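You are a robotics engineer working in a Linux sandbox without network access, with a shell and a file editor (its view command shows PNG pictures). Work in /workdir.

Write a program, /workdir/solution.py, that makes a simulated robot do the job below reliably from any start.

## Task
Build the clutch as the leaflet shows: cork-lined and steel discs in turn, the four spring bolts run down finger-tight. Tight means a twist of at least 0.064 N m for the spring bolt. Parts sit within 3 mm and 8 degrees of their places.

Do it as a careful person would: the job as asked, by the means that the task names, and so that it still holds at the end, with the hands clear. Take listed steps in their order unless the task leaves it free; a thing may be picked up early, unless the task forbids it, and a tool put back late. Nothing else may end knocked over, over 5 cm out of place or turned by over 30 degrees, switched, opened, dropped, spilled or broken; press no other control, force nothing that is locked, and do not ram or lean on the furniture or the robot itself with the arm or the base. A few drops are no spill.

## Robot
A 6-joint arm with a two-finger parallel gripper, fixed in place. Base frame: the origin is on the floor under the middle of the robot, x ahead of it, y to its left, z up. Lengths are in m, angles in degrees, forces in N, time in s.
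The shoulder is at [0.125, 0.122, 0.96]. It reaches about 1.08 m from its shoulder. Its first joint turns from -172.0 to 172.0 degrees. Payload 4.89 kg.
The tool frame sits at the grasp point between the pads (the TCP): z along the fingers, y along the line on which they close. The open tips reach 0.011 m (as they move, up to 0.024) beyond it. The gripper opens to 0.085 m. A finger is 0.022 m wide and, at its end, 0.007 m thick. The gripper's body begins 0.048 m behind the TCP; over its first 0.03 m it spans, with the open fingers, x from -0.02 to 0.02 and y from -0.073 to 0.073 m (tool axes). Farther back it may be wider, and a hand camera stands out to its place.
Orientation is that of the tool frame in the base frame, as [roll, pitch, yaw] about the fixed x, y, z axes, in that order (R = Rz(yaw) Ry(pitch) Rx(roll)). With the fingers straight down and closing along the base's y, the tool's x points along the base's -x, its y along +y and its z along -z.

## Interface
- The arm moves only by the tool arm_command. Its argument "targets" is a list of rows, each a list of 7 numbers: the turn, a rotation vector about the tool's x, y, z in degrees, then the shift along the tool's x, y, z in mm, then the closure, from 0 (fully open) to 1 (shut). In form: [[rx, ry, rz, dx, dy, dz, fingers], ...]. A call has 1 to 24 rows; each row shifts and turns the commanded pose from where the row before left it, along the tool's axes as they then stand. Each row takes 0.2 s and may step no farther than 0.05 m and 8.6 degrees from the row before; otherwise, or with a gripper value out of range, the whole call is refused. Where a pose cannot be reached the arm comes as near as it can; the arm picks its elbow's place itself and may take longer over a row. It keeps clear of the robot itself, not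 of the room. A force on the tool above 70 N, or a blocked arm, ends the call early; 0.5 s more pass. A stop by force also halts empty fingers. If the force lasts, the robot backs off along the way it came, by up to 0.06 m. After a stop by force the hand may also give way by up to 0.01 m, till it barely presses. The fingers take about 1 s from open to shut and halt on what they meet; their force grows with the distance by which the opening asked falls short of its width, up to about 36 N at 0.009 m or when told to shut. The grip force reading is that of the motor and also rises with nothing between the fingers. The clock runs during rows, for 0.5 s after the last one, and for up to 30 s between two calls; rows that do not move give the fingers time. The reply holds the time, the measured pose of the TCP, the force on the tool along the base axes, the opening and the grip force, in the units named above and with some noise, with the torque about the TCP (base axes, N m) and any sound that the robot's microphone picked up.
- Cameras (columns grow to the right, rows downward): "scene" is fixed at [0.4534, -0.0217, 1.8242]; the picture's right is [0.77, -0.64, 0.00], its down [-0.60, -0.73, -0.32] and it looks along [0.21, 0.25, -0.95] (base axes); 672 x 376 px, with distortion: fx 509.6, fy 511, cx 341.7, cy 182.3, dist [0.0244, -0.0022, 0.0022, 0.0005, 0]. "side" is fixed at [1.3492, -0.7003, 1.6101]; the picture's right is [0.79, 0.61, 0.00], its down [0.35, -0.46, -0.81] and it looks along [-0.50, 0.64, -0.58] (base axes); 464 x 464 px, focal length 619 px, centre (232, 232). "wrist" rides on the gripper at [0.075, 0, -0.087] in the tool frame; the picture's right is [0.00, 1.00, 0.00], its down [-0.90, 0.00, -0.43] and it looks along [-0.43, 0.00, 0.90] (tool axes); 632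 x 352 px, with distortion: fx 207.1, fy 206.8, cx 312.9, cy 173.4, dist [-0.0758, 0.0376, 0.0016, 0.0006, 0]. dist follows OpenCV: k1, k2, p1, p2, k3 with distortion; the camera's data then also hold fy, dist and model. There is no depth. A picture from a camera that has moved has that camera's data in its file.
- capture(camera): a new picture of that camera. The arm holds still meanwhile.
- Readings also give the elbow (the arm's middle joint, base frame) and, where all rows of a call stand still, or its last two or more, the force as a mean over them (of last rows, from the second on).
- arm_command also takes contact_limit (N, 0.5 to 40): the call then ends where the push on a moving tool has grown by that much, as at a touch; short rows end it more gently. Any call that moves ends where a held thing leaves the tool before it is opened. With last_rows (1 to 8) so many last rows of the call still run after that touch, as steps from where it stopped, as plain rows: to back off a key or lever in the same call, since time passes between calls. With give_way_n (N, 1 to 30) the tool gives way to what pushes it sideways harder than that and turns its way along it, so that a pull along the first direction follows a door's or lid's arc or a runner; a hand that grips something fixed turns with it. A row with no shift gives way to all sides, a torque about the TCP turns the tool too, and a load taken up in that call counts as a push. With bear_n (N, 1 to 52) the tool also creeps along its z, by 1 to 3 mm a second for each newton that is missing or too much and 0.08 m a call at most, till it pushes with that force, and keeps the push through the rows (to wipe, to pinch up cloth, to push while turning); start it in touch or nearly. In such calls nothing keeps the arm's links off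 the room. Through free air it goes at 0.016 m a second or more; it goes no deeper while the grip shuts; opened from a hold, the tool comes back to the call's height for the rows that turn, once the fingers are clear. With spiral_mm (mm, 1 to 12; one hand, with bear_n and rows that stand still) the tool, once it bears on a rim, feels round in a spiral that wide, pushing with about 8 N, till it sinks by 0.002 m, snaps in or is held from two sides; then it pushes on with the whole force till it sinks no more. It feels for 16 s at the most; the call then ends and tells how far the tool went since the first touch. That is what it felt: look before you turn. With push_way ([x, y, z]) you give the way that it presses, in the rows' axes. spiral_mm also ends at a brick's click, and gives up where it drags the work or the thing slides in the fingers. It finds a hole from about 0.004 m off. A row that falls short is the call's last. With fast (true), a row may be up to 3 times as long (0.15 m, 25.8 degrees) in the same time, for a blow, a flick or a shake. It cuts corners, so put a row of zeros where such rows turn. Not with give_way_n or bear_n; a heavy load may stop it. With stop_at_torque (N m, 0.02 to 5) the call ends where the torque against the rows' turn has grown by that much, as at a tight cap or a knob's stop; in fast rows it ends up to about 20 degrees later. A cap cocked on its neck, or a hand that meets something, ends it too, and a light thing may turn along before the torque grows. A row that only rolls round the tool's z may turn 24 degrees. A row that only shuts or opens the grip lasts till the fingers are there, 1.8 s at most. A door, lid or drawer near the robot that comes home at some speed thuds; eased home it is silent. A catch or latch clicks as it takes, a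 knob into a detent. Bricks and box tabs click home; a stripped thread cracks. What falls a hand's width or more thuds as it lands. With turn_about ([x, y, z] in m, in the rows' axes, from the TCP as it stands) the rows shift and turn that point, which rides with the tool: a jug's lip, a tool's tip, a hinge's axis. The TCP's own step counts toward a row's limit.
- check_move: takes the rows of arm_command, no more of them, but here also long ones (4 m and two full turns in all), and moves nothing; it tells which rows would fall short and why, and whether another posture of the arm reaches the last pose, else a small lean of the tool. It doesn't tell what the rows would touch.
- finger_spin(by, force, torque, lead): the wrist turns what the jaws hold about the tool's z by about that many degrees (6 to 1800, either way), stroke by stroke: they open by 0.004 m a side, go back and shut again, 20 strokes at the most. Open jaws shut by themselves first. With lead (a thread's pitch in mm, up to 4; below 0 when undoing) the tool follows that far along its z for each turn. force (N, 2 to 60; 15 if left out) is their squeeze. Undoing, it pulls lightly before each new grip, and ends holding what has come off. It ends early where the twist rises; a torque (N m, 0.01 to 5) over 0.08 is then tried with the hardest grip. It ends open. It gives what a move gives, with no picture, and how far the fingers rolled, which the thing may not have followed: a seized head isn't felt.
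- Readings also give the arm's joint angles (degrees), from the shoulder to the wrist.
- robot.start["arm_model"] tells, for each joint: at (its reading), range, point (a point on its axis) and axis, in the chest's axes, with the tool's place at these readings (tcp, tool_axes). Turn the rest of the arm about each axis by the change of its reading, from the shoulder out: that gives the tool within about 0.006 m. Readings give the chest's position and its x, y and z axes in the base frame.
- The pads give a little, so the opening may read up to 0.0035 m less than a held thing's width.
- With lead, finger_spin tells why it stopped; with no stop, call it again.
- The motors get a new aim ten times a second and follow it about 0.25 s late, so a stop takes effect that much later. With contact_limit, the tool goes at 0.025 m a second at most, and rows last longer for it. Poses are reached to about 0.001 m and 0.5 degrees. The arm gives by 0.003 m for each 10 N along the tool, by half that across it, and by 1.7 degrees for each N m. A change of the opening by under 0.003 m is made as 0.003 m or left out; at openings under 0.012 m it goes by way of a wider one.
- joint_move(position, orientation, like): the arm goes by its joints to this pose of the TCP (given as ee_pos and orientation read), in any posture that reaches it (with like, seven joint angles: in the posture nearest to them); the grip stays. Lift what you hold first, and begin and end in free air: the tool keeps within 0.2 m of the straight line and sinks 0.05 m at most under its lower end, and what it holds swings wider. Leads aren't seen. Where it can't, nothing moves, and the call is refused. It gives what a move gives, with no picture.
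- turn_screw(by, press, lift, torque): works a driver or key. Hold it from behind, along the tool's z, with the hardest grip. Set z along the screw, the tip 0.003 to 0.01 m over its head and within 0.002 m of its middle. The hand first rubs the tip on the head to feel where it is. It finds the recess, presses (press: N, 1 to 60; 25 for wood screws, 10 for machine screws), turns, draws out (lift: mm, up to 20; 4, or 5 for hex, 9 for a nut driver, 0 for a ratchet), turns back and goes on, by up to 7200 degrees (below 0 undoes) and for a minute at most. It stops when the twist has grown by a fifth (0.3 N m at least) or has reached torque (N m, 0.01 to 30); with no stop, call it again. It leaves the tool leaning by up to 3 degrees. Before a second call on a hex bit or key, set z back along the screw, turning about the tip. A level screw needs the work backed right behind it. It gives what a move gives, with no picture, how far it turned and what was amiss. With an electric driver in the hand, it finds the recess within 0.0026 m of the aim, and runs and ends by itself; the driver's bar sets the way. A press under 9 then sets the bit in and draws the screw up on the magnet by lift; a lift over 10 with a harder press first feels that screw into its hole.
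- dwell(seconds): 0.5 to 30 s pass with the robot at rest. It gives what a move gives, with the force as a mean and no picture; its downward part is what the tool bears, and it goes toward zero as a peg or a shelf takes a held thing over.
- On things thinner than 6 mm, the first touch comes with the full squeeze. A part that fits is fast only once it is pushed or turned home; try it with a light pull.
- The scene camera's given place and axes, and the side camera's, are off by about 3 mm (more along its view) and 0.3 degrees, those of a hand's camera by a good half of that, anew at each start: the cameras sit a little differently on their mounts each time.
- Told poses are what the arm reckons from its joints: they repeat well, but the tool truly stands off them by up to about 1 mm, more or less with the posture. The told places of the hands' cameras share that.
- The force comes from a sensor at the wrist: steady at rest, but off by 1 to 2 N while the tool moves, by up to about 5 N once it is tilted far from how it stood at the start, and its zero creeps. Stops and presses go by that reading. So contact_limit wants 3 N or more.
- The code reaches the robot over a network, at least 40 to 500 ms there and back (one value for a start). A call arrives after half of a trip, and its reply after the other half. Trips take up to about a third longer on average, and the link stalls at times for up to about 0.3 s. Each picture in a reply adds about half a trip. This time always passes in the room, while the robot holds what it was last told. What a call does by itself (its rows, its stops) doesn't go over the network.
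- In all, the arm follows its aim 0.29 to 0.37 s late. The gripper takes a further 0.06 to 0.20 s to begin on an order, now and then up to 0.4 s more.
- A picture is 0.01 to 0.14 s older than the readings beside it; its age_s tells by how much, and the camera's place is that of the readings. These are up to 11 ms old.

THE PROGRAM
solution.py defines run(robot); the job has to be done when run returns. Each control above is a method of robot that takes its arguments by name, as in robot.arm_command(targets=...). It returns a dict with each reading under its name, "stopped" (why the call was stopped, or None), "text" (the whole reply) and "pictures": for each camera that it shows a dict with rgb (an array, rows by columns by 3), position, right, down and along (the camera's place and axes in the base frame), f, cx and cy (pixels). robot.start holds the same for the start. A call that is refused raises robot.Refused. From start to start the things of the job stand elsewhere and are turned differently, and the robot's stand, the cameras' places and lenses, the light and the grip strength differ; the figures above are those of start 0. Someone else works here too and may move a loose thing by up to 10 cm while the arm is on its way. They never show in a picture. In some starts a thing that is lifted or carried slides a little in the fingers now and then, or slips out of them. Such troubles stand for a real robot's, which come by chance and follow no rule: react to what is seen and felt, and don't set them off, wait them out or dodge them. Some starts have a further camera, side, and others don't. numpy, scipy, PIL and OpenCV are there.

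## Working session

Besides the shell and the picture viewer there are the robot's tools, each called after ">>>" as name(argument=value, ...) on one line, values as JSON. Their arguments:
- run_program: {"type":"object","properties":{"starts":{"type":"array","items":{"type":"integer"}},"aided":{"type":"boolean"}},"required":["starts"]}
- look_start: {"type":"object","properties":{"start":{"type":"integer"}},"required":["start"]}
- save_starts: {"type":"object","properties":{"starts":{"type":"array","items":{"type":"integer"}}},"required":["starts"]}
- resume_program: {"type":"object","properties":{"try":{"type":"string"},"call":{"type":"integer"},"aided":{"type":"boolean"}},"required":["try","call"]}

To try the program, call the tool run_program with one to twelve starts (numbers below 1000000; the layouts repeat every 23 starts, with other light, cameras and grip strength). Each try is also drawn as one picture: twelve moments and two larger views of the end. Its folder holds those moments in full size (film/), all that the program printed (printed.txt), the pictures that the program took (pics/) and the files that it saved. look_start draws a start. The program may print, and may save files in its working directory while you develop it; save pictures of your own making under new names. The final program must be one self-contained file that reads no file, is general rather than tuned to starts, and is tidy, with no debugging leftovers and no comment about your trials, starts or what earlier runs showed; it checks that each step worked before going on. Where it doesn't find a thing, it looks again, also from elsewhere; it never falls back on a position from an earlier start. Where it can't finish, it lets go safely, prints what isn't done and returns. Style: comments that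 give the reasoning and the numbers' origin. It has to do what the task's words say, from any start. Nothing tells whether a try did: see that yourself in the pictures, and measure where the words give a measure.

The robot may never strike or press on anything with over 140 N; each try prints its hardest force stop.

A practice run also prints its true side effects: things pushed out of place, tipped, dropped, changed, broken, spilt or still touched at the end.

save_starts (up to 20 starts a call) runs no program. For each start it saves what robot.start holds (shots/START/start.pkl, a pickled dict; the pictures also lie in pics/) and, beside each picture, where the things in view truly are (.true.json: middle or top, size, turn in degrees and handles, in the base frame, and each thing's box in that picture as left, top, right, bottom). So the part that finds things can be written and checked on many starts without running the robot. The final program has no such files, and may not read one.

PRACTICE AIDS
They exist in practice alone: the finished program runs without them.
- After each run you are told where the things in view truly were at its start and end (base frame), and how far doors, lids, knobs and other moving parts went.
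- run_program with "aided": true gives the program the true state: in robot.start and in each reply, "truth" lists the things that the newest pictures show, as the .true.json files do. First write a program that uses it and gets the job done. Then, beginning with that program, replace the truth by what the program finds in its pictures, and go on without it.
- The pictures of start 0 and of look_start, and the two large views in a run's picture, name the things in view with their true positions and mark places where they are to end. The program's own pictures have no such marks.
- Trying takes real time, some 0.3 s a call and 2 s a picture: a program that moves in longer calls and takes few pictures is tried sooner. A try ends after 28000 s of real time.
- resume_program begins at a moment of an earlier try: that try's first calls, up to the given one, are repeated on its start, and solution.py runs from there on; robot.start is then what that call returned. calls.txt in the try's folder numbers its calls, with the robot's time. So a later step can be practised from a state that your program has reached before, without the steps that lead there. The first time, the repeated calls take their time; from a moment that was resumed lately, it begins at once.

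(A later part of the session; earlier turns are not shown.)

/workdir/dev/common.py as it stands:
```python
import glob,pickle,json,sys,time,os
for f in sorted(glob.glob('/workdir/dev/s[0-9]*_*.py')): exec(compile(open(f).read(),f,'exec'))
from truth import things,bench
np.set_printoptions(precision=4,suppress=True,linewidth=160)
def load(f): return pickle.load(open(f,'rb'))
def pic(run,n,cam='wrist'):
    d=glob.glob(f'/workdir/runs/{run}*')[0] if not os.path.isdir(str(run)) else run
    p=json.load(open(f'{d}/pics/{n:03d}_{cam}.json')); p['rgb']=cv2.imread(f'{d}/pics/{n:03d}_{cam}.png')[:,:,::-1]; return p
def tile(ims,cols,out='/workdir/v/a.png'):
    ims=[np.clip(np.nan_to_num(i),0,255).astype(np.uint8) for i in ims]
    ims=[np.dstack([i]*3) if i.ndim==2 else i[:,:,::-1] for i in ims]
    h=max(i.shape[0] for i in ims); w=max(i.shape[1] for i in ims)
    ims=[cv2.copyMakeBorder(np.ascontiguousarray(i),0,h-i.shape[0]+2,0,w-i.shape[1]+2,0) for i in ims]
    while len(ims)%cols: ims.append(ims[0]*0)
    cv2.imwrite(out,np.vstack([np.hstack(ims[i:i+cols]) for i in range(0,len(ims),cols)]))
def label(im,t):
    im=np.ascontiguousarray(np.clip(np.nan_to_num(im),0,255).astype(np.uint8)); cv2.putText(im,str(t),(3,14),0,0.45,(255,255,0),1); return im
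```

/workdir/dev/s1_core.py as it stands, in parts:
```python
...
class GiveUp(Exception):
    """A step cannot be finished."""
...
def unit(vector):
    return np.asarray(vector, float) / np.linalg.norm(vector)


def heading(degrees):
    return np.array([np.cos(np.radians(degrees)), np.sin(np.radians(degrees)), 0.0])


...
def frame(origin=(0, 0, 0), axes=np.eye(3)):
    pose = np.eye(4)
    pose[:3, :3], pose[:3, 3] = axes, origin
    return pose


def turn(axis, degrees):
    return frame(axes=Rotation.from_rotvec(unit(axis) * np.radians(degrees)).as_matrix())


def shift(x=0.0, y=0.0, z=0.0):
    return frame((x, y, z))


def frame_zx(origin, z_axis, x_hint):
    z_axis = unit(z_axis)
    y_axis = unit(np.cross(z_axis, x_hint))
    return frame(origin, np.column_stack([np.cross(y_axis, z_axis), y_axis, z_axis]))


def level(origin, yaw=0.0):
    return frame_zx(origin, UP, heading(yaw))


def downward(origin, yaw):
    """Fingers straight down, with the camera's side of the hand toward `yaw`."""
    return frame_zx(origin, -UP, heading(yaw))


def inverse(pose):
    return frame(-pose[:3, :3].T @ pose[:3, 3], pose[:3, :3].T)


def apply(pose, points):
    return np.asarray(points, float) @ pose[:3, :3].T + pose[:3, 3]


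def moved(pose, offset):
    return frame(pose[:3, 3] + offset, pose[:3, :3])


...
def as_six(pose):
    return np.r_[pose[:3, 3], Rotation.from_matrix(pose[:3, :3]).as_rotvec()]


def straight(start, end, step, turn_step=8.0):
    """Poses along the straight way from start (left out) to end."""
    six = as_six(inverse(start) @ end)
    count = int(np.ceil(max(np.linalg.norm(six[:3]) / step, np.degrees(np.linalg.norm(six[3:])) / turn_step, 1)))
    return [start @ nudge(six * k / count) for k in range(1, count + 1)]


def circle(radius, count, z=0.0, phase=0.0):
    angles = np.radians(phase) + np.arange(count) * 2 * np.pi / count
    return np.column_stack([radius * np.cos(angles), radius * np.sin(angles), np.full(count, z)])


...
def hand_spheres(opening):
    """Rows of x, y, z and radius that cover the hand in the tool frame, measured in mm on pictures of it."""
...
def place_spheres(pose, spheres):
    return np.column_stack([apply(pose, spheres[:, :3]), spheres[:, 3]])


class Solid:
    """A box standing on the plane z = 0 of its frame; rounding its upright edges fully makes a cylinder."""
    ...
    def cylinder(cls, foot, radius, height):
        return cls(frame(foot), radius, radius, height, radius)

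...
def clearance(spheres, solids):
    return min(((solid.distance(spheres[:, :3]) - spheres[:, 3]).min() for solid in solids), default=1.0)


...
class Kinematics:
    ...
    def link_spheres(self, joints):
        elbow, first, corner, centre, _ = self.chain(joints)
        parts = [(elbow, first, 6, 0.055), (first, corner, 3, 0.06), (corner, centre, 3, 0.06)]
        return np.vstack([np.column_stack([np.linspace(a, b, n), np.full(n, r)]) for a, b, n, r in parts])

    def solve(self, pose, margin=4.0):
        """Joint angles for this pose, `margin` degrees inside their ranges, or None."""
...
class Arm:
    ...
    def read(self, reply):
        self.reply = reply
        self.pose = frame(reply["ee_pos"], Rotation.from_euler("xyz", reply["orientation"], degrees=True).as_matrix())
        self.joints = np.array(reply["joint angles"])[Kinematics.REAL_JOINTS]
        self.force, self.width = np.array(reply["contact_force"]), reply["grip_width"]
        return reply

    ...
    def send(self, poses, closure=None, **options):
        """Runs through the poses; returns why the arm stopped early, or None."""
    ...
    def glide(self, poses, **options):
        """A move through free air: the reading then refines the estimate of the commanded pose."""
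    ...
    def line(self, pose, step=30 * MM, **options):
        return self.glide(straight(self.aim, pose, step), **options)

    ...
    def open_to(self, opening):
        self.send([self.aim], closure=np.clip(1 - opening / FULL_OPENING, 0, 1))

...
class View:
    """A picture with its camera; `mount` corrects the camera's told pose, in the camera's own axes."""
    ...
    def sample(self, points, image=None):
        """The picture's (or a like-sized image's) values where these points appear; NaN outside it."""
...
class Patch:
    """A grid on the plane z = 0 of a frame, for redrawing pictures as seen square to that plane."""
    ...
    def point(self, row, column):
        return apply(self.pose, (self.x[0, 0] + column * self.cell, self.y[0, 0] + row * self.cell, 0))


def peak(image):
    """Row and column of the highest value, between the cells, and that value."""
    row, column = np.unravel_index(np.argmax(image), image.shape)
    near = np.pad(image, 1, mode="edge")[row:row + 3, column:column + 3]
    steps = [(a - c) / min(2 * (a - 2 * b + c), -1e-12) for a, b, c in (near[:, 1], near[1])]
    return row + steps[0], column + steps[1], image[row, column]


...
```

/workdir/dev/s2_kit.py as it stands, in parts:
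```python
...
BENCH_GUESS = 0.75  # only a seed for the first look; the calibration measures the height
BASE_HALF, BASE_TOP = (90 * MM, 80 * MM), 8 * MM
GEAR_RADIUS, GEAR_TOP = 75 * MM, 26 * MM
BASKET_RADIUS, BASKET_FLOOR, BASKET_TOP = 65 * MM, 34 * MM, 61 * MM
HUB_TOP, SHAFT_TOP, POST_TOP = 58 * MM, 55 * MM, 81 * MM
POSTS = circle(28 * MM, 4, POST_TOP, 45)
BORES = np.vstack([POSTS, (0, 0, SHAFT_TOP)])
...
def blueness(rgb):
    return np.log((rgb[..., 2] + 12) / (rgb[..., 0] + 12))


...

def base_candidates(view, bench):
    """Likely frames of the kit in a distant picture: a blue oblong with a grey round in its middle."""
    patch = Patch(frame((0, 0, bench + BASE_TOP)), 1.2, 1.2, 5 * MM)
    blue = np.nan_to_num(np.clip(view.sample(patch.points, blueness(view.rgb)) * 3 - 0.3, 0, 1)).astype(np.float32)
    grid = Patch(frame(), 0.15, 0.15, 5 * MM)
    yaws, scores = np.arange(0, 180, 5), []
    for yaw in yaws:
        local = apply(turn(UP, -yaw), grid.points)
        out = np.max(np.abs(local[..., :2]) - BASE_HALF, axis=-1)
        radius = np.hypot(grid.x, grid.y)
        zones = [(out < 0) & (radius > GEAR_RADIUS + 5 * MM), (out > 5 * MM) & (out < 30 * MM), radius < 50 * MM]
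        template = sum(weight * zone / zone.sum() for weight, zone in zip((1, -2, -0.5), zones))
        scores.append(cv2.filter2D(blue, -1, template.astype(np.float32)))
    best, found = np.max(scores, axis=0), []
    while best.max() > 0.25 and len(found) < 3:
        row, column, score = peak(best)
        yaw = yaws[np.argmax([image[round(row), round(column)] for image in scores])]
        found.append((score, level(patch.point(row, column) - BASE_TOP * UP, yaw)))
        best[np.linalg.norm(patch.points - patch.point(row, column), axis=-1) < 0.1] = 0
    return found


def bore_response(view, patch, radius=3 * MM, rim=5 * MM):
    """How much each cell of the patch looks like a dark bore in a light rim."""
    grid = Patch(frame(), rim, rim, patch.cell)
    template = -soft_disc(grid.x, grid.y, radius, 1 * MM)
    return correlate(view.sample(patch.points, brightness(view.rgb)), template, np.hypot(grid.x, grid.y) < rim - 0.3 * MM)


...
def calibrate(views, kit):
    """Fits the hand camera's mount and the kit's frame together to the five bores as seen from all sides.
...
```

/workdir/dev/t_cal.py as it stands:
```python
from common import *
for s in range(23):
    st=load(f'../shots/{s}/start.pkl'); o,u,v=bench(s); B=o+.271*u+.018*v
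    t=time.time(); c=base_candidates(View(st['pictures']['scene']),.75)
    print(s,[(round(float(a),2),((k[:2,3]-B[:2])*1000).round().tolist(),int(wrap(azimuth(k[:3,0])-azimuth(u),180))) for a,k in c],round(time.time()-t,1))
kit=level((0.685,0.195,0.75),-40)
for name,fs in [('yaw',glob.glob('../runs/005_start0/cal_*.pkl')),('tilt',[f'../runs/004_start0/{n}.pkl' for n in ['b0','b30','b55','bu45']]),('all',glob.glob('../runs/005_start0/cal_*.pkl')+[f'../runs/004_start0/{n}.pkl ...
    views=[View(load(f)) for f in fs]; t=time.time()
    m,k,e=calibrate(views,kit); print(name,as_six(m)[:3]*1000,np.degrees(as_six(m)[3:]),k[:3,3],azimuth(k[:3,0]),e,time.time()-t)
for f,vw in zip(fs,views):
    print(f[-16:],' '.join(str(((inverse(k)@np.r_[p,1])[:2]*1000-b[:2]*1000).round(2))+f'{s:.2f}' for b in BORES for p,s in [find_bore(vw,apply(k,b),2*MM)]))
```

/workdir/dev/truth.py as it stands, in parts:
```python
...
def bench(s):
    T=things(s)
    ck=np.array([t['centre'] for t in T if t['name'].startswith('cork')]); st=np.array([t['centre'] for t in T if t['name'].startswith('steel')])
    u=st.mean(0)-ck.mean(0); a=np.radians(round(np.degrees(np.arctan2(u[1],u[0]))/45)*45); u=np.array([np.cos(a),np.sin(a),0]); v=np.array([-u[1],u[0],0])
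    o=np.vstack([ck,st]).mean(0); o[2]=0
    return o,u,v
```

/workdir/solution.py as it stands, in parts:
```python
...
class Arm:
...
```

```bash
cd /workdir/dev; python3 - <<'EOF'
import re
s=open('s2_kit.py').read()
a=s.index('def base_candidates'); b=s.index('def bore_response')
s=s[:a]+'''def base_candidates(view, bench):
    """Likely frames of the kit in a distant picture: an oblong bluer than both its surround and its middle."""
    patch = Patch(frame((0, 0, bench + BASE_TOP)), 1.2, 1.2, 5 * MM)
    blue = view.sample(patch.points, blueness(view.rgb))
    blue = np.where(np.isnan(blue), np.nanmedian(blue), blue).astype(np.float32)
    grid = Patch(frame(), 0.15, 0.15, 5 * MM)
    radius, yaws, scores = np.hypot(grid.x, grid.y), np.arange(0, 180, 5), []

    def mean_over(zone):
        return cv2.filter2D(blue, -1, (zone / zone.sum()).astype(np.float32))

    middle = mean_over(radius < 50 * MM)
    for yaw in yaws:
        out = np.max(np.abs(apply(turn(UP, -yaw), grid.points)[..., :2]) - BASE_HALF, axis=-1)
        corners = mean_over((out < 0) & (radius > GEAR_RADIUS + 5 * MM))
        scores.append(np.minimum(corners - mean_over((out > 5 * MM) & (out < 30 * MM)), 4 * (corners - middle)))
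    best, found = np.max(scores, axis=0), []
    while best.max() > 0.4 and len(found) < 3:
        row, column, score = peak(best)
        yaw = yaws[np.argmax([image[round(row), round(column)] for image in scores])]
        found.append((score, level(patch.point(row, column) - BASE_TOP * UP, yaw)))
        best[np.linalg.norm(patch.points - patch.point(row, column), axis=-1) < 0.1] = 0
    return found


'''+s[b:]
open('s2_kit.py','w').write(s)
EOF
cat >> t_cal.py <<'EOF'
for h in [52,53,54,55]:
  for r in [27.8,28,28.2]:
    BORES[4,2]=h*MM; BORES[:4]=circle(r*MM,4,POST_TOP,45); m,k,e=calibrate(views,kit); print(h,r,as_six(m)[:3]*1000,np.degrees(as_six(m)[3:]),k[:3,3],round(e,3))
EOF
python3 t_cal.py | grep -v pkl
```

```text
0 [(0.76, [7.0, 6.0], 0)] 0.8
1 [(0.73, [-7.0, 7.0], 0)] 0.7
2 [(0.64, [-3.0, 6.0], 0)] 0.7
3 [(0.67, [-7.0, 19.0], 0)] 0.8
4 [(0.74, [-2.0, 1.0], 0)] 0.8
5 [(0.61, [1.0, 3.0], 0)] 0.8
6 [(0.76, [7.0, -5.0], 0)] 0.8
7 [(0.76, [5.0, 4.0], 0)] 0.7
8 [(0.68, [4.0, 4.0], 0)] 0.8
9 [(0.51, [12.0, 13.0], 0)] 0.7
10 [(0.68, [-0.0, -1.0], 0)] 0.7
11 [(0.81, [5.0, 6.0], 0)] 0.7
12 [(0.65, [1.0, 12.0], 0)] 0.8
13 [(0.64, [-8.0, -1.0], 0)] 0.8
14 [(0.8, [13.0, 9.0], 0)] 0.8
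15 [(0.59, [-5.0, -1.0], 0)] 0.8
16 [] 0.7
17 [(0.81, [12.0, 3.0], 0)] 0.7
18 [(0.7, [5.0, 1.0], 0)] 0.8
19 [(0.71, [3.0, 1.0], 0)] 0.8
20 [(0.76, [2.0, 8.0], 0)] 0.7
21 [(0.72, [1.0, 2.0], 0)] 0.8
22 [(0.61, [2.0, 2.0], 0)] 0.7
yaw [ 0.2593 -0.0347 -0.1387] [-0.4093  0.1765  0.0711] [0.682  0.2008 0.7504] -45.16109803943909 0.18735715501190953 1.4298100471496582
tilt [ 0.6119 -1.0811 -0.8994] [-0.8514  0.0958 -0.0925] [0.6817 0.2011 0.7515] -45.06495793128261 0.10210321166206882 0.7485742568969727
all [ 0.5263  0.3806 -1.1461] [-0.4277  0.0587 -0.0584] [0.682  0.2009 0.7516] -45.06446530311278 0.1958990640494278 2.0170249938964844
52 27.8 [ 0.6978  1.9299 -0.6618] [0.115  0.0028 0.0636] [0.682  0.2009 0.7517] 0.195
52 28 [ 0.7246  1.493  -1.5728] [-0.0175 -0.0053  0.0788] [0.682  0.2009 0.7517] 0.205
52 28.2 [ 0.7585  1.0482 -2.4876] [-0.1523 -0.0164  0.0903] [0.682  0.2009 0.7516] 0.194
53 27.8 [ 0.6316  1.4613 -0.4987] [-0.0574  0.025   0.0369] [0.682  0.2009 0.7517] 0.19
53 28 [ 0.6644  0.9842 -1.385 ] [-0.2024  0.0164  0.0528] [0.682  0.2009 0.7516] 0.183
53 28.2 [ 0.6937  0.4983 -2.2799] [-0.348   0.0068  0.066 ] [0.682  0.2009 0.7516] 0.171
54 27.8 [ 0.5414  1.0208 -0.2733] [-0.2142  0.054  -0.0304] [0.682  0.2009 0.7516] 0.199
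54 28 [ 0.5826  0.5646 -1.1905] [-0.3514  0.0424 -0.0127] [0.682  0.2009 0.7515] 0.196
54 28.2 [ 0.6089  0.0997 -2.1135] [-0.4916  0.0335  0.0033] [0.682  0.2009 0.7515] 0.18
55 27.8 [ 0.4924  0.8423 -0.2279] [-0.2889  0.0704 -0.0737] [0.682  0.2009 0.7516] 0.207
55 28 [ 0.5268  0.388  -1.1422] [-0.4251  0.0583 -0.0608] [0.682  0.2009 0.7516] 0.2
55 28.2 [ 0.5622 -0.0772 -2.0757] [-0.5628  0.0493 -0.0338] [0.682  0.2009 0.7515] 0.176
```

```bash
cd /workdir/dev; sed -i 's/HUB_TOP, SHAFT_TOP, POST_TOP = 58 \* MM, 55 \* MM, 81 \* MM/HUB_TOP, SHAFT_TOP, POST_TOP = 58 * MM, 53 * MM, 81 * MM/' s2_kit.py
cat > s6_move.py <<'EOF'


# ---------------------------------------------------------------- moving among the things

CAMERA_IN_TOOL = frame_zx((0.075, 0, -0.087), (-0.43, 0, 0.90), EY)
NO_LOAD = np.zeros((0, 4))


class Mover:
    """Plans the arm's ways round what is known to stand on the bench."""

    def __init__(self, robot):
        self.robot, self.arm = robot, Arm(robot)
        self.kinematics = self.arm.kinematics
        self.bench, self.mount = BENCH_GUESS, np.eye(4)
        self.load = NO_LOAD

    def solids(self):
        return []

    def room(self, poses, opening, solids, load=NO_LOAD):
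        """The least distance of hand, load and arm from the solids, and of all but the finger tips from the bench."""
        spheres = []
        hand = np.vstack([hand_spheres(opening), load])
        for pose in poses:
            joints = self.kinematics.solve(pose, margin=2.0)
            if joints is None:
                return -1.0
            spheres += [place_spheres(pose, hand), self.kinematics.link_spheres(joints)]
        spheres = np.vstack(spheres)
        bulky = spheres[spheres[:, 3] > 5 * MM]
        return min(clearance(spheres, solids), (bulky[:, 2] - bulky[:, 3]).min() - self.bench)

    def swing(self, start, end):
        """Poses along the way on which all joints turn evenly, which keeps them inside their ranges."""
        first, last = (self.kinematics.solve(pose, margin=0.0) for pose in (start, end))
        if first is None or last is None:
            return None
        fine = [self.kinematics.pose(joints) for joints in np.linspace(first, last, 121)[1:-1]] + [end]
        steps = np.array([as_six(inverse(a) @ b) for a, b in zip([start] + fine, fine)])
        effort = np.cumsum(np.maximum(np.linalg.norm(steps[:, :3], axis=1) / 0.04,
                                      np.degrees(np.linalg.norm(steps[:, 3:], axis=1)) / 7.0))
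        marks = np.searchsorted(effort, np.linspace(0, effort[-1], int(np.ceil(effort[-1])) + 1)[1:-1])
        return [fine[mark] for mark in marks] + [end]

    def raised(self, pose, height):
        """The pose lifted to that height, and drawn toward the robot where it is out of reach otherwise."""
        inward = -unit((pose[:3, 3] - self.kinematics.shoulder) * (1, 1, 0))
        for pull in (0, 0.02, 0.05, 0.1):
            lifted = moved(pose, max(height - pose[2, 3], 0) * UP + pull * inward)
            if self.kinematics.solve(lifted) is not None:
                return lifted
        return pose

    def travel(self, goal, margin=25 * MM):
        """Goes to the goal by the lowest way that leaves the margin, or as much as its two ends do."""
        start, solids, opening = self.arm.aim, self.solids(), self.arm.width
        ends = min(self.room([pose], opening, solids, self.load) for pose in (start, goal))
        ways = []
        for height in [0.0, *(self.bench + np.arange(0.1, 0.5, 0.05))]:
            first, last = self.raised(start, height), self.raised(goal, height)
            middle = self.swing(first, last)
            if middle is None:
                continue
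            way = (straight(start, first, 0.04) if first[2, 3] > start[2, 3] else []) + middle
            way += straight(last, goal, 0.04) if last[2, 3] > goal[2, 3] else []
            ways.append((self.room(way, opening, solids, self.load), way))
            if ways[-1][0] > min(margin, ends - 2 * MM):
                break
        if not ways:
            raise GiveUp("the arm finds no way to a pose that it needs")
        way = max(ways, key=lambda entry: entry[0])[1]
        way = [pose for a, b in zip([start] + way, way) for pose in straight(a, b, 0.049, 8.5)]
        return self.arm.glide(way + [goal])

    def capture(self, camera="wrist"):
        picture = self.robot.capture(camera=camera)["pictures"][camera]
        return View(picture, self.mount if camera == "wrist" else np.eye(4))


def camera_pose(target, distance, yaw, slant=0.0):
    """The tool pose at which the camera faces the target from the side `yaw`, `slant` degrees off the plumb line."""
    back = np.cos(np.radians(slant)) * UP + np.sin(np.radians(slant)) * heading(yaw)
    return frame_zx(target + distance * back, -back, heading(yaw - 90)) @ inverse(CAMERA_IN_TOOL)
EOF
cat > build.sh <<'EOF'
#!/bin/bash
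cd /workdir/dev; cat s[0-9]*_*.py $1 > ../solution.py; python3 -m py_compile ../solution.py && wc -l ../solution.py
EOF
chmod +x build.sh
cat > x_disc.py <<'EOF'

import pickle
class X(Mover):
    def solids(s):
        k=s.kit
        return [Solid(k,*BASE_HALF,14*MM),Solid.cylinder(k[:3,3],GEAR_RADIUS,GEAR_TOP),Solid.cylinder(k[:3,3],BASKET_RADIUS,BASKET_TOP),Solid.cylinder(k[:3,3],33*MM,POST_TOP),
                Solid(k@shift(-.271,-.018),.135,.064,.132),Solid(k@shift(.346,-.03),.017,.112,.03),Solid(k@shift(-.06,.32)@turn(UP,18),.26,.1,.27)]
    def snap(s,name,cam='wrist'):
        p=s.robot.capture(camera=cam)['pictures'][cam]; pickle.dump(p,open(name+'.pkl','wb')); return View(p,s.mount)
def zs(a,name):
    return [(t['centre'],t['tilt'],t['yaw']) for t in a.robot.capture(camera='side')['truth'] if name in t['name'] and t['tilt']<60]
def disc_pose(kit,az,tilt,h,fwd,flip):
    D=kit@turn(UP,az)@shift(fwd,0,h)@turn(EY,tilt)
    return D@frame_zx((-0.069,0,0),EX,EY*flip)
def run(robot):
    m=X(robot); a=m.arm; m.kit=kit=level((0.682,0.2009,0.75),-45)
    u=kit[:3,0]
    o=np.array([0.4773,0.3783,0])
    for az in np.arange(22.5,360,45):
        print(az,[(round(m.room([disc_pose(kit,az,15,68*MM,1*MM,f)],0.003,m.solids()[4:])*1000),m.kinematics.solve(disc_pose(kit,az,15,68*MM,1*MM,f))) for f in (1,-1)])
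    for i in range(9):
        cork=i%2==0; k=-(i//2) if cork else 4-i//2
        c=o+k*0.03*u+(0.819 if cork else 0.818)*UP
        G=downward(c+0.069*UP,225)
        a.open_to(16*MM)
        m.travel(moved(G,0.04*UP)); a.line(G,step=10*MM)
        a.open_to(0); w=a.width
        a.line(moved(G,0.05*UP),step=12*MM)
        m.load=np.array([(x,0,0.069+y,0.008) for x,y,_ in circle(0.056,24)])
        if i<2: m.snap(f'hand{i}')
        az=112.5 if cork else 120
        P=max([disc_pose(kit,az,15,68*MM,1*MM,f) for f in (1,-1)],key=lambda P:-abs(m.kinematics.solve(P)[5]) if m.kinematics.solve(P) is not None else -999)
        m.travel(moved(P,0.04*UP))
        if i<2: m.snap(f'over{i}'); m.snap(f'overside{i}','side')
        a.line(moved(P,0.012*UP))
        st=a.line(P,step=1*MM,contact_limit=4)
        print(i,'width',w,a.width,st,(a.pose[:3,3]-P[:3,3]).round(4),a.force,zs(m,'disc')[-1:])
        if i<2: m.snap(f'at{i}')
        m.load=NO_LOAD
        a.send([moved(a.aim,2*MM*UP),moved(a.aim,4*MM*UP)],closure=1-13/85.3)
        print('  open',a.width,a.force,zs(m,'disc'))
        if i<2: m.snap(f'open{i}')
        a.line(a.aim@shift(z=-0.02),step=3*MM); 
        a.line(moved(a.aim@shift(z=-0.02),0.03*UP))
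        print('  out',a.reply['text'].count('sound'),zs(m,'disc'))
        m.travel(camera_pose(apply(kit,(0,0,.06)),0.17,225,20)); m.snap(f'res{i}')
EOF
./build.sh x_disc.py
```

```text
607 ../solution.py
```

>>> run_program(starts=[0], aided=true)

```text
start 0: the program ran to its end; ended at 268 s after 160 calls; force stops 8, the hardest at 121 N; side effects: none; picture: runs/007_start0/film.png
truly, at the start (base frame, m): cork-lined disc middle [0.392, 0.463, 0.819], turned 45.0 degrees; steel disc middle [0.499, 0.357, 0.818], turned 135.0 degrees; cork-lined disc middle [0.414, 0.442, 0.819], turned 45.0 degrees; steel disc middle [0.52, 0.336, 0.818], turned 135.0 degrees; cork-lined disc middle [0.435, 0.421, 0.819], turned 45.0 degrees; steel disc middle [0.541, 0.315, 0.818], turned 135.0 degrees; cork-lined disc middle [0.456, 0.4, 0.819], turned 45.0 degrees; steel disc middle [0.562, 0.294, 0.818], turned -45.0 degrees; cork-lined disc middle [0.477, 0.378, 0.819], turned 45.0 degrees; push piece middle [0.927, -0.165, 0.765], turned 24.0 degrees; release bearing middle [0.869, -0.216, 0.754], turned 91.0 degrees; pressure plate middle [0.851, 0.079, 0.76], turned -44.0 degrees; clutch spring middle [0.921, 0.137, 0.763], turned 102.0 degrees; clutch spring middle [0.887, -0.118, 0.763], turned -145.0 degrees; clutch spring middle [0.518, 0.161, 0.763], turned 2.0 degrees; clutch spring middle [0.983, -0.128, 0.763], turned -7.0 degrees
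truly, at the end (base frame, m): cork-lined disc middle [0.682, 0.202, 0.808], turned 44.0 degrees; steel disc middle [0.516, 0.346, 0.841], turned 124.0 degrees; cork-lined disc middle [0.682, 0.202, 0.805], turned 44.0 degrees; steel disc middle [0.52, 0.336, 0.818], turned -134.0 degrees; cork-lined disc middle [0.504, 0.571, 0.752], turned -75.0 degrees; steel disc middle [0.682, 0.202, 0.802], turned 75.0 degrees; cork-lined disc middle [0.577, 0.404, 0.805], turned 127.0 degrees; cork-lined disc middle [0.589, 0.421, 0.774], turned -118.0 degrees; push piece middle [0.927, -0.165, 0.765], turned 24.0 degrees; release bearing middle [0.869, -0.216, 0.754], turned 91.0 degrees; pressure plate middle [0.851, 0.079, 0.76], turned -44.0 degrees; clutch spring middle [0.921, 0.137, 0.763], turned 102.0 degrees; clutch spring middle [0.887, -0.118, 0.763], turned -145.0 degrees; clutch spring middle [0.518, 0.161, 0.763], turned 2.0 degrees; clutch spring middle [0.983, -0.128, 0.763], turned -7.0 degrees; spring bolt middle [1.033, 0.165, 0.76], turned -96.0 degrees
 [-0.0916  0.1566  0.0626] [-2.5  1.1  2.7] []
  open 0.0127 [-1.6 -0.6 -0.5] [([0.581, 0.428, 0.776], 23, -115.0)]
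  out 0 [([0.581, 0.428, 0.776], 23, -115.0)]
1 width 0.002 0.002 None [ 0.0001 -0.0003  0.0008] [-1.5 -0.2 -0.2] [([0.581, 0.428, 0.776], 23, -115.0)]
  open 0.0127 [-1.6 -0.5 -1.3] [([0.581, 0.428, 0.776], 23, -115.0)]
  out 0 [([0.581, 0.428, 0.776], 23, -115.0)]
2 width 0.0032 0.0064 stopped in row 3: the force on the tool changed by as much as was asked; the commanded pose now lies on the row's line, as far along as the tool got [-0.1123  0.1844  0.0569] [-2.3  3.2  1.5] [([0.581, 0.428, 0.776], 23, -115.0)]
  open 0.0132 [-1.7  1.5  1. ] [([0.581, 0.428, 0.776], 23, -115.0)]
  out 0 [([0.581, 0.428, 0.776], 23, -115.0)]
3 width 0.002 0.002 None [ 0.0005 -0.0003  0.0006] [-1.2 -0.2 -1.4] [([0.581, 0.428, 0.776], 23, -115.0)]
  open 0.0127 [-1.4 -0.6 -1.9] [([0.581, 0.428, 0.776], 23, -115.0)]
  out 0 [([0.581, 0.428, 0.776], 23, -115.0)]
4 width 0.0032 0.0032 stopped in row 3: the force on the tool changed by as much as was asked; the commanded pose now lies on the row's line, as far along as the tool got [-0.1443  0.2333  0.055 ] [-1.5  1.3  0.7] [([0.581, 0.428, 0.776], 23, -115.0)]
  open 0.0127 [-1.7  3.4  1.3] [([0.581, 0.428, 0.776], 23, -115.0)]
  out 0 [([0.583, 0.426, 0.777], 24, -116.0)]
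5 width 0.0 0.0 None [ 0.0001  0.0004 -0.0009] [-1.3 -0.5 -1.1] [([0.589, 0.421, 0.775], 21, -118.0)]
  open 0.0127 [-1.5 -0.5 -1.3] [([0.504, 0.571, 0.752], 0, -75.0), ([0.589, 0.421, 0.775], 21, -118.0)]
  out 0 [([0.504, 0.571, 0.752], 0, -75.0), ([0.589, 0.421, 0.775], 21, -118.0)]
6 width 0.0032 0.0032 None [ 0.0002  0.0004 -0.0016] [-1.7 -0.1 -1.2] [([0.589, 0.421, 0.775], 21, -118.0)]
  open 0.0132 [-1.4 -0.6 -3.5] [([0.504, 0.571, 0.752], 0, -75.0), ([0.589, 0.421, 0.775], 21, -118.0)]
  out 0 [([0.504, 0.571, 0.752], 0, -75.0), ([0.589, 0.421, 0.775], 21, -118.0)]
7 width 0.002 0.0 None [-0.0008 -0.0006  0.    ] [-1.5 -0.4 -1. ] [([0.589, 0.421, 0.774], 21, -118.0)]
  open 0.0127 [-1.1 -0.4  0.8] [([0.504, 0.571, 0.752], 0, -75.0), ([0.589, 0.421, 0.774], 21, -118.0)]
  out 0 [([0.504, 0.571, 0.752], 0, -75.0), ([0.589, 0.421, 0.774], 21, -118.0)]
8 width 0.0032 0.0032 None [ 0.0007 -0.0002 -0.0004] [-1.3 -0.6  1. ] [([0.589, 0.421, 0.774], 21, -118.0)]
  open 0.0127 [-1.5  0.1  0.8] [([0.504, 0.571, 0.752], 0, -75.0), ([0.589, 0.421, 0.774], 21, -118.0)]
  out 0 [([0.504, 0.571, 0.752], 0, -75.0), ([0.589, 0.421, 0.774], 21, -118.0)]
```

```bash
cd /workdir; ls dev runs; cat runs/007_start0/printed.txt | cut -c1-220 | head -120
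```

```text
dev:
build.sh
cam.py
common.py
kin.py
lib0.py
m1.py
m2.py
m3.py
m4.py
m5.py
s1_core.py
s2_kit.py
s6_move.py
show.py
t_cal.py
t_kin.py
truth.py
x_disc.py

runs:
003_start0
004_start0
005_start0
006_start0
007_start0
22.5 [(-52, array([ 25.76893405,  56.62526644, 115.15785998, 239.85603968,
       136.12458672, 106.18141849])), (-52, array([ 25.76893405,  56.62526644, 115.15785998, 239.85603968,
       136.12458672, -73.81858151]))]
67.5 [(-7, array([ -8.06838374,  57.07497687, 131.21922904, 261.00813085,
        60.57805554,  81.30834489])), (-7, array([ -8.06838374,  57.07497687, 131.21922904, 261.00813085,
        60.57805554, -98.69165511]))]
112.5 [(40, array([-23.62144298,  41.10279941, 121.66136611, 158.58656942,
        15.0409032 ,  -4.3252415 ])), (-1000, None)]
157.5 [(40, array([-16.29095217,  56.48468455,  64.90881227,  54.55015396,
        41.15968147, -72.15091784])), (40, array([-16.29095217,  56.48468455,  64.90881227,  54.55015396,
        41.15968147, 107.84908216]))]
202.5 [(-1000, None), (-1000, None)]
247.5 [(-1000, None), (-1000, None)]
292.5 [(-1000, None), (-1000, None)]
337.5 [(-42, array([  32.17667068,   50.07486343,   85.73420806,  103.70848811,
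        162.20998004, -146.62247478])), (-45, array([ 32.17667068,  50.07486343,  85.73420806, 103.70848811,
       162.20998004,  33.37752522]))]
0 width 0.0032 0.008 stopped in row 4: the force on the tool changed by as much as was asked; the commanded pose now lies on the row's line, as far along as the tool got [-0.0916  0.1566  0.0626] [-2.5  1.1  2.7] []
  open 0.0127 [-1.6 -0.6 -0.5] [([0.581, 0.428, 0.776], 23, -115.0)]
  out 0 [([0.581, 0.428, 0.776], 23, -115.0)]
1 width 0.002 0.002 None [ 0.0001 -0.0003  0.0008] [-1.5 -0.2 -0.2] [([0.581, 0.428, 0.776], 23, -115.0)]
  open 0.0127 [-1.6 -0.5 -1.3] [([0.581, 0.428, 0.776], 23, -115.0)]
  out 0 [([0.581, 0.428, 0.776], 23, -115.0)]
2 width 0.0032 0.0064 stopped in row 3: the force on the tool changed by as much as was asked; the commanded pose now lies on the row's line, as far along as the tool got [-0.1123  0.1844  0.0569] [-2.3  3.2  1.5] [([0.5
  open 0.0132 [-1.7  1.5  1. ] [([0.581, 0.428, 0.776], 23, -115.0)]
  out 0 [([0.581, 0.428, 0.776], 23, -115.0)]
3 width 0.002 0.002 None [ 0.0005 -0.0003  0.0006] [-1.2 -0.2 -1.4] [([0.581, 0.428, 0.776], 23, -115.0)]
  open 0.0127 [-1.4 -0.6 -1.9] [([0.581, 0.428, 0.776], 23, -115.0)]
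  out 0 [([0.581, 0.428, 0.776], 23, -115.0)]
4 width 0.0032 0.0032 stopped in row 3: the force on the tool changed by as much as was asked; the commanded pose now lies on the row's line, as far along as the tool got [-0.1443  0.2333  0.055 ] [-1.5  1.3  0.7] [([0.5
  open 0.0127 [-1.7  3.4  1.3] [([0.581, 0.428, 0.776], 23, -115.0)]
  out 0 [([0.583, 0.426, 0.777], 24, -116.0)]
5 width 0.0 0.0 None [ 0.0001  0.0004 -0.0009] [-1.3 -0.5 -1.1] [([0.589, 0.421, 0.775], 21, -118.0)]
  open 0.0127 [-1.5 -0.5 -1.3] [([0.504, 0.571, 0.752], 0, -75.0), ([0.589, 0.421, 0.775], 21, -118.0)]
  out 0 [([0.504, 0.571, 0.752], 0, -75.0), ([0.589, 0.421, 0.775], 21, -118.0)]
6 width 0.0032 0.0032 None [ 0.0002  0.0004 -0.0016] [-1.7 -0.1 -1.2] [([0.589, 0.421, 0.775], 21, -118.0)]
  open 0.0132 [-1.4 -0.6 -3.5] [([0.504, 0.571, 0.752], 0, -75.0), ([0.589, 0.421, 0.775], 21, -118.0)]
  out 0 [([0.504, 0.571, 0.752], 0, -75.0), ([0.589, 0.421, 0.775], 21, -118.0)]
7 width 0.002 0.0 None [-0.0008 -0.0006  0.    ] [-1.5 -0.4 -1. ] [([0.589, 0.421, 0.774], 21, -118.0)]
  open 0.0127 [-1.1 -0.4  0.8] [([0.504, 0.571, 0.752], 0, -75.0), ([0.589, 0.421, 0.774], 21, -118.0)]
  out 0 [([0.504, 0.571, 0.752], 0, -75.0), ([0.589, 0.421, 0.774], 21, -118.0)]
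8 width 0.0032 0.0032 None [ 0.0007 -0.0002 -0.0004] [-1.3 -0.6  1. ] [([0.589, 0.421, 0.774], 21, -118.0)]
  open 0.0127 [-1.5  0.1  0.8] [([0.504, 0.571, 0.752], 0, -75.0), ([0.589, 0.421, 0.774], 21, -118.0)]
  out 0 [([0.504, 0.571, 0.752], 0, -75.0), ([0.589, 0.421, 0.774], 21, -118.0)]
```

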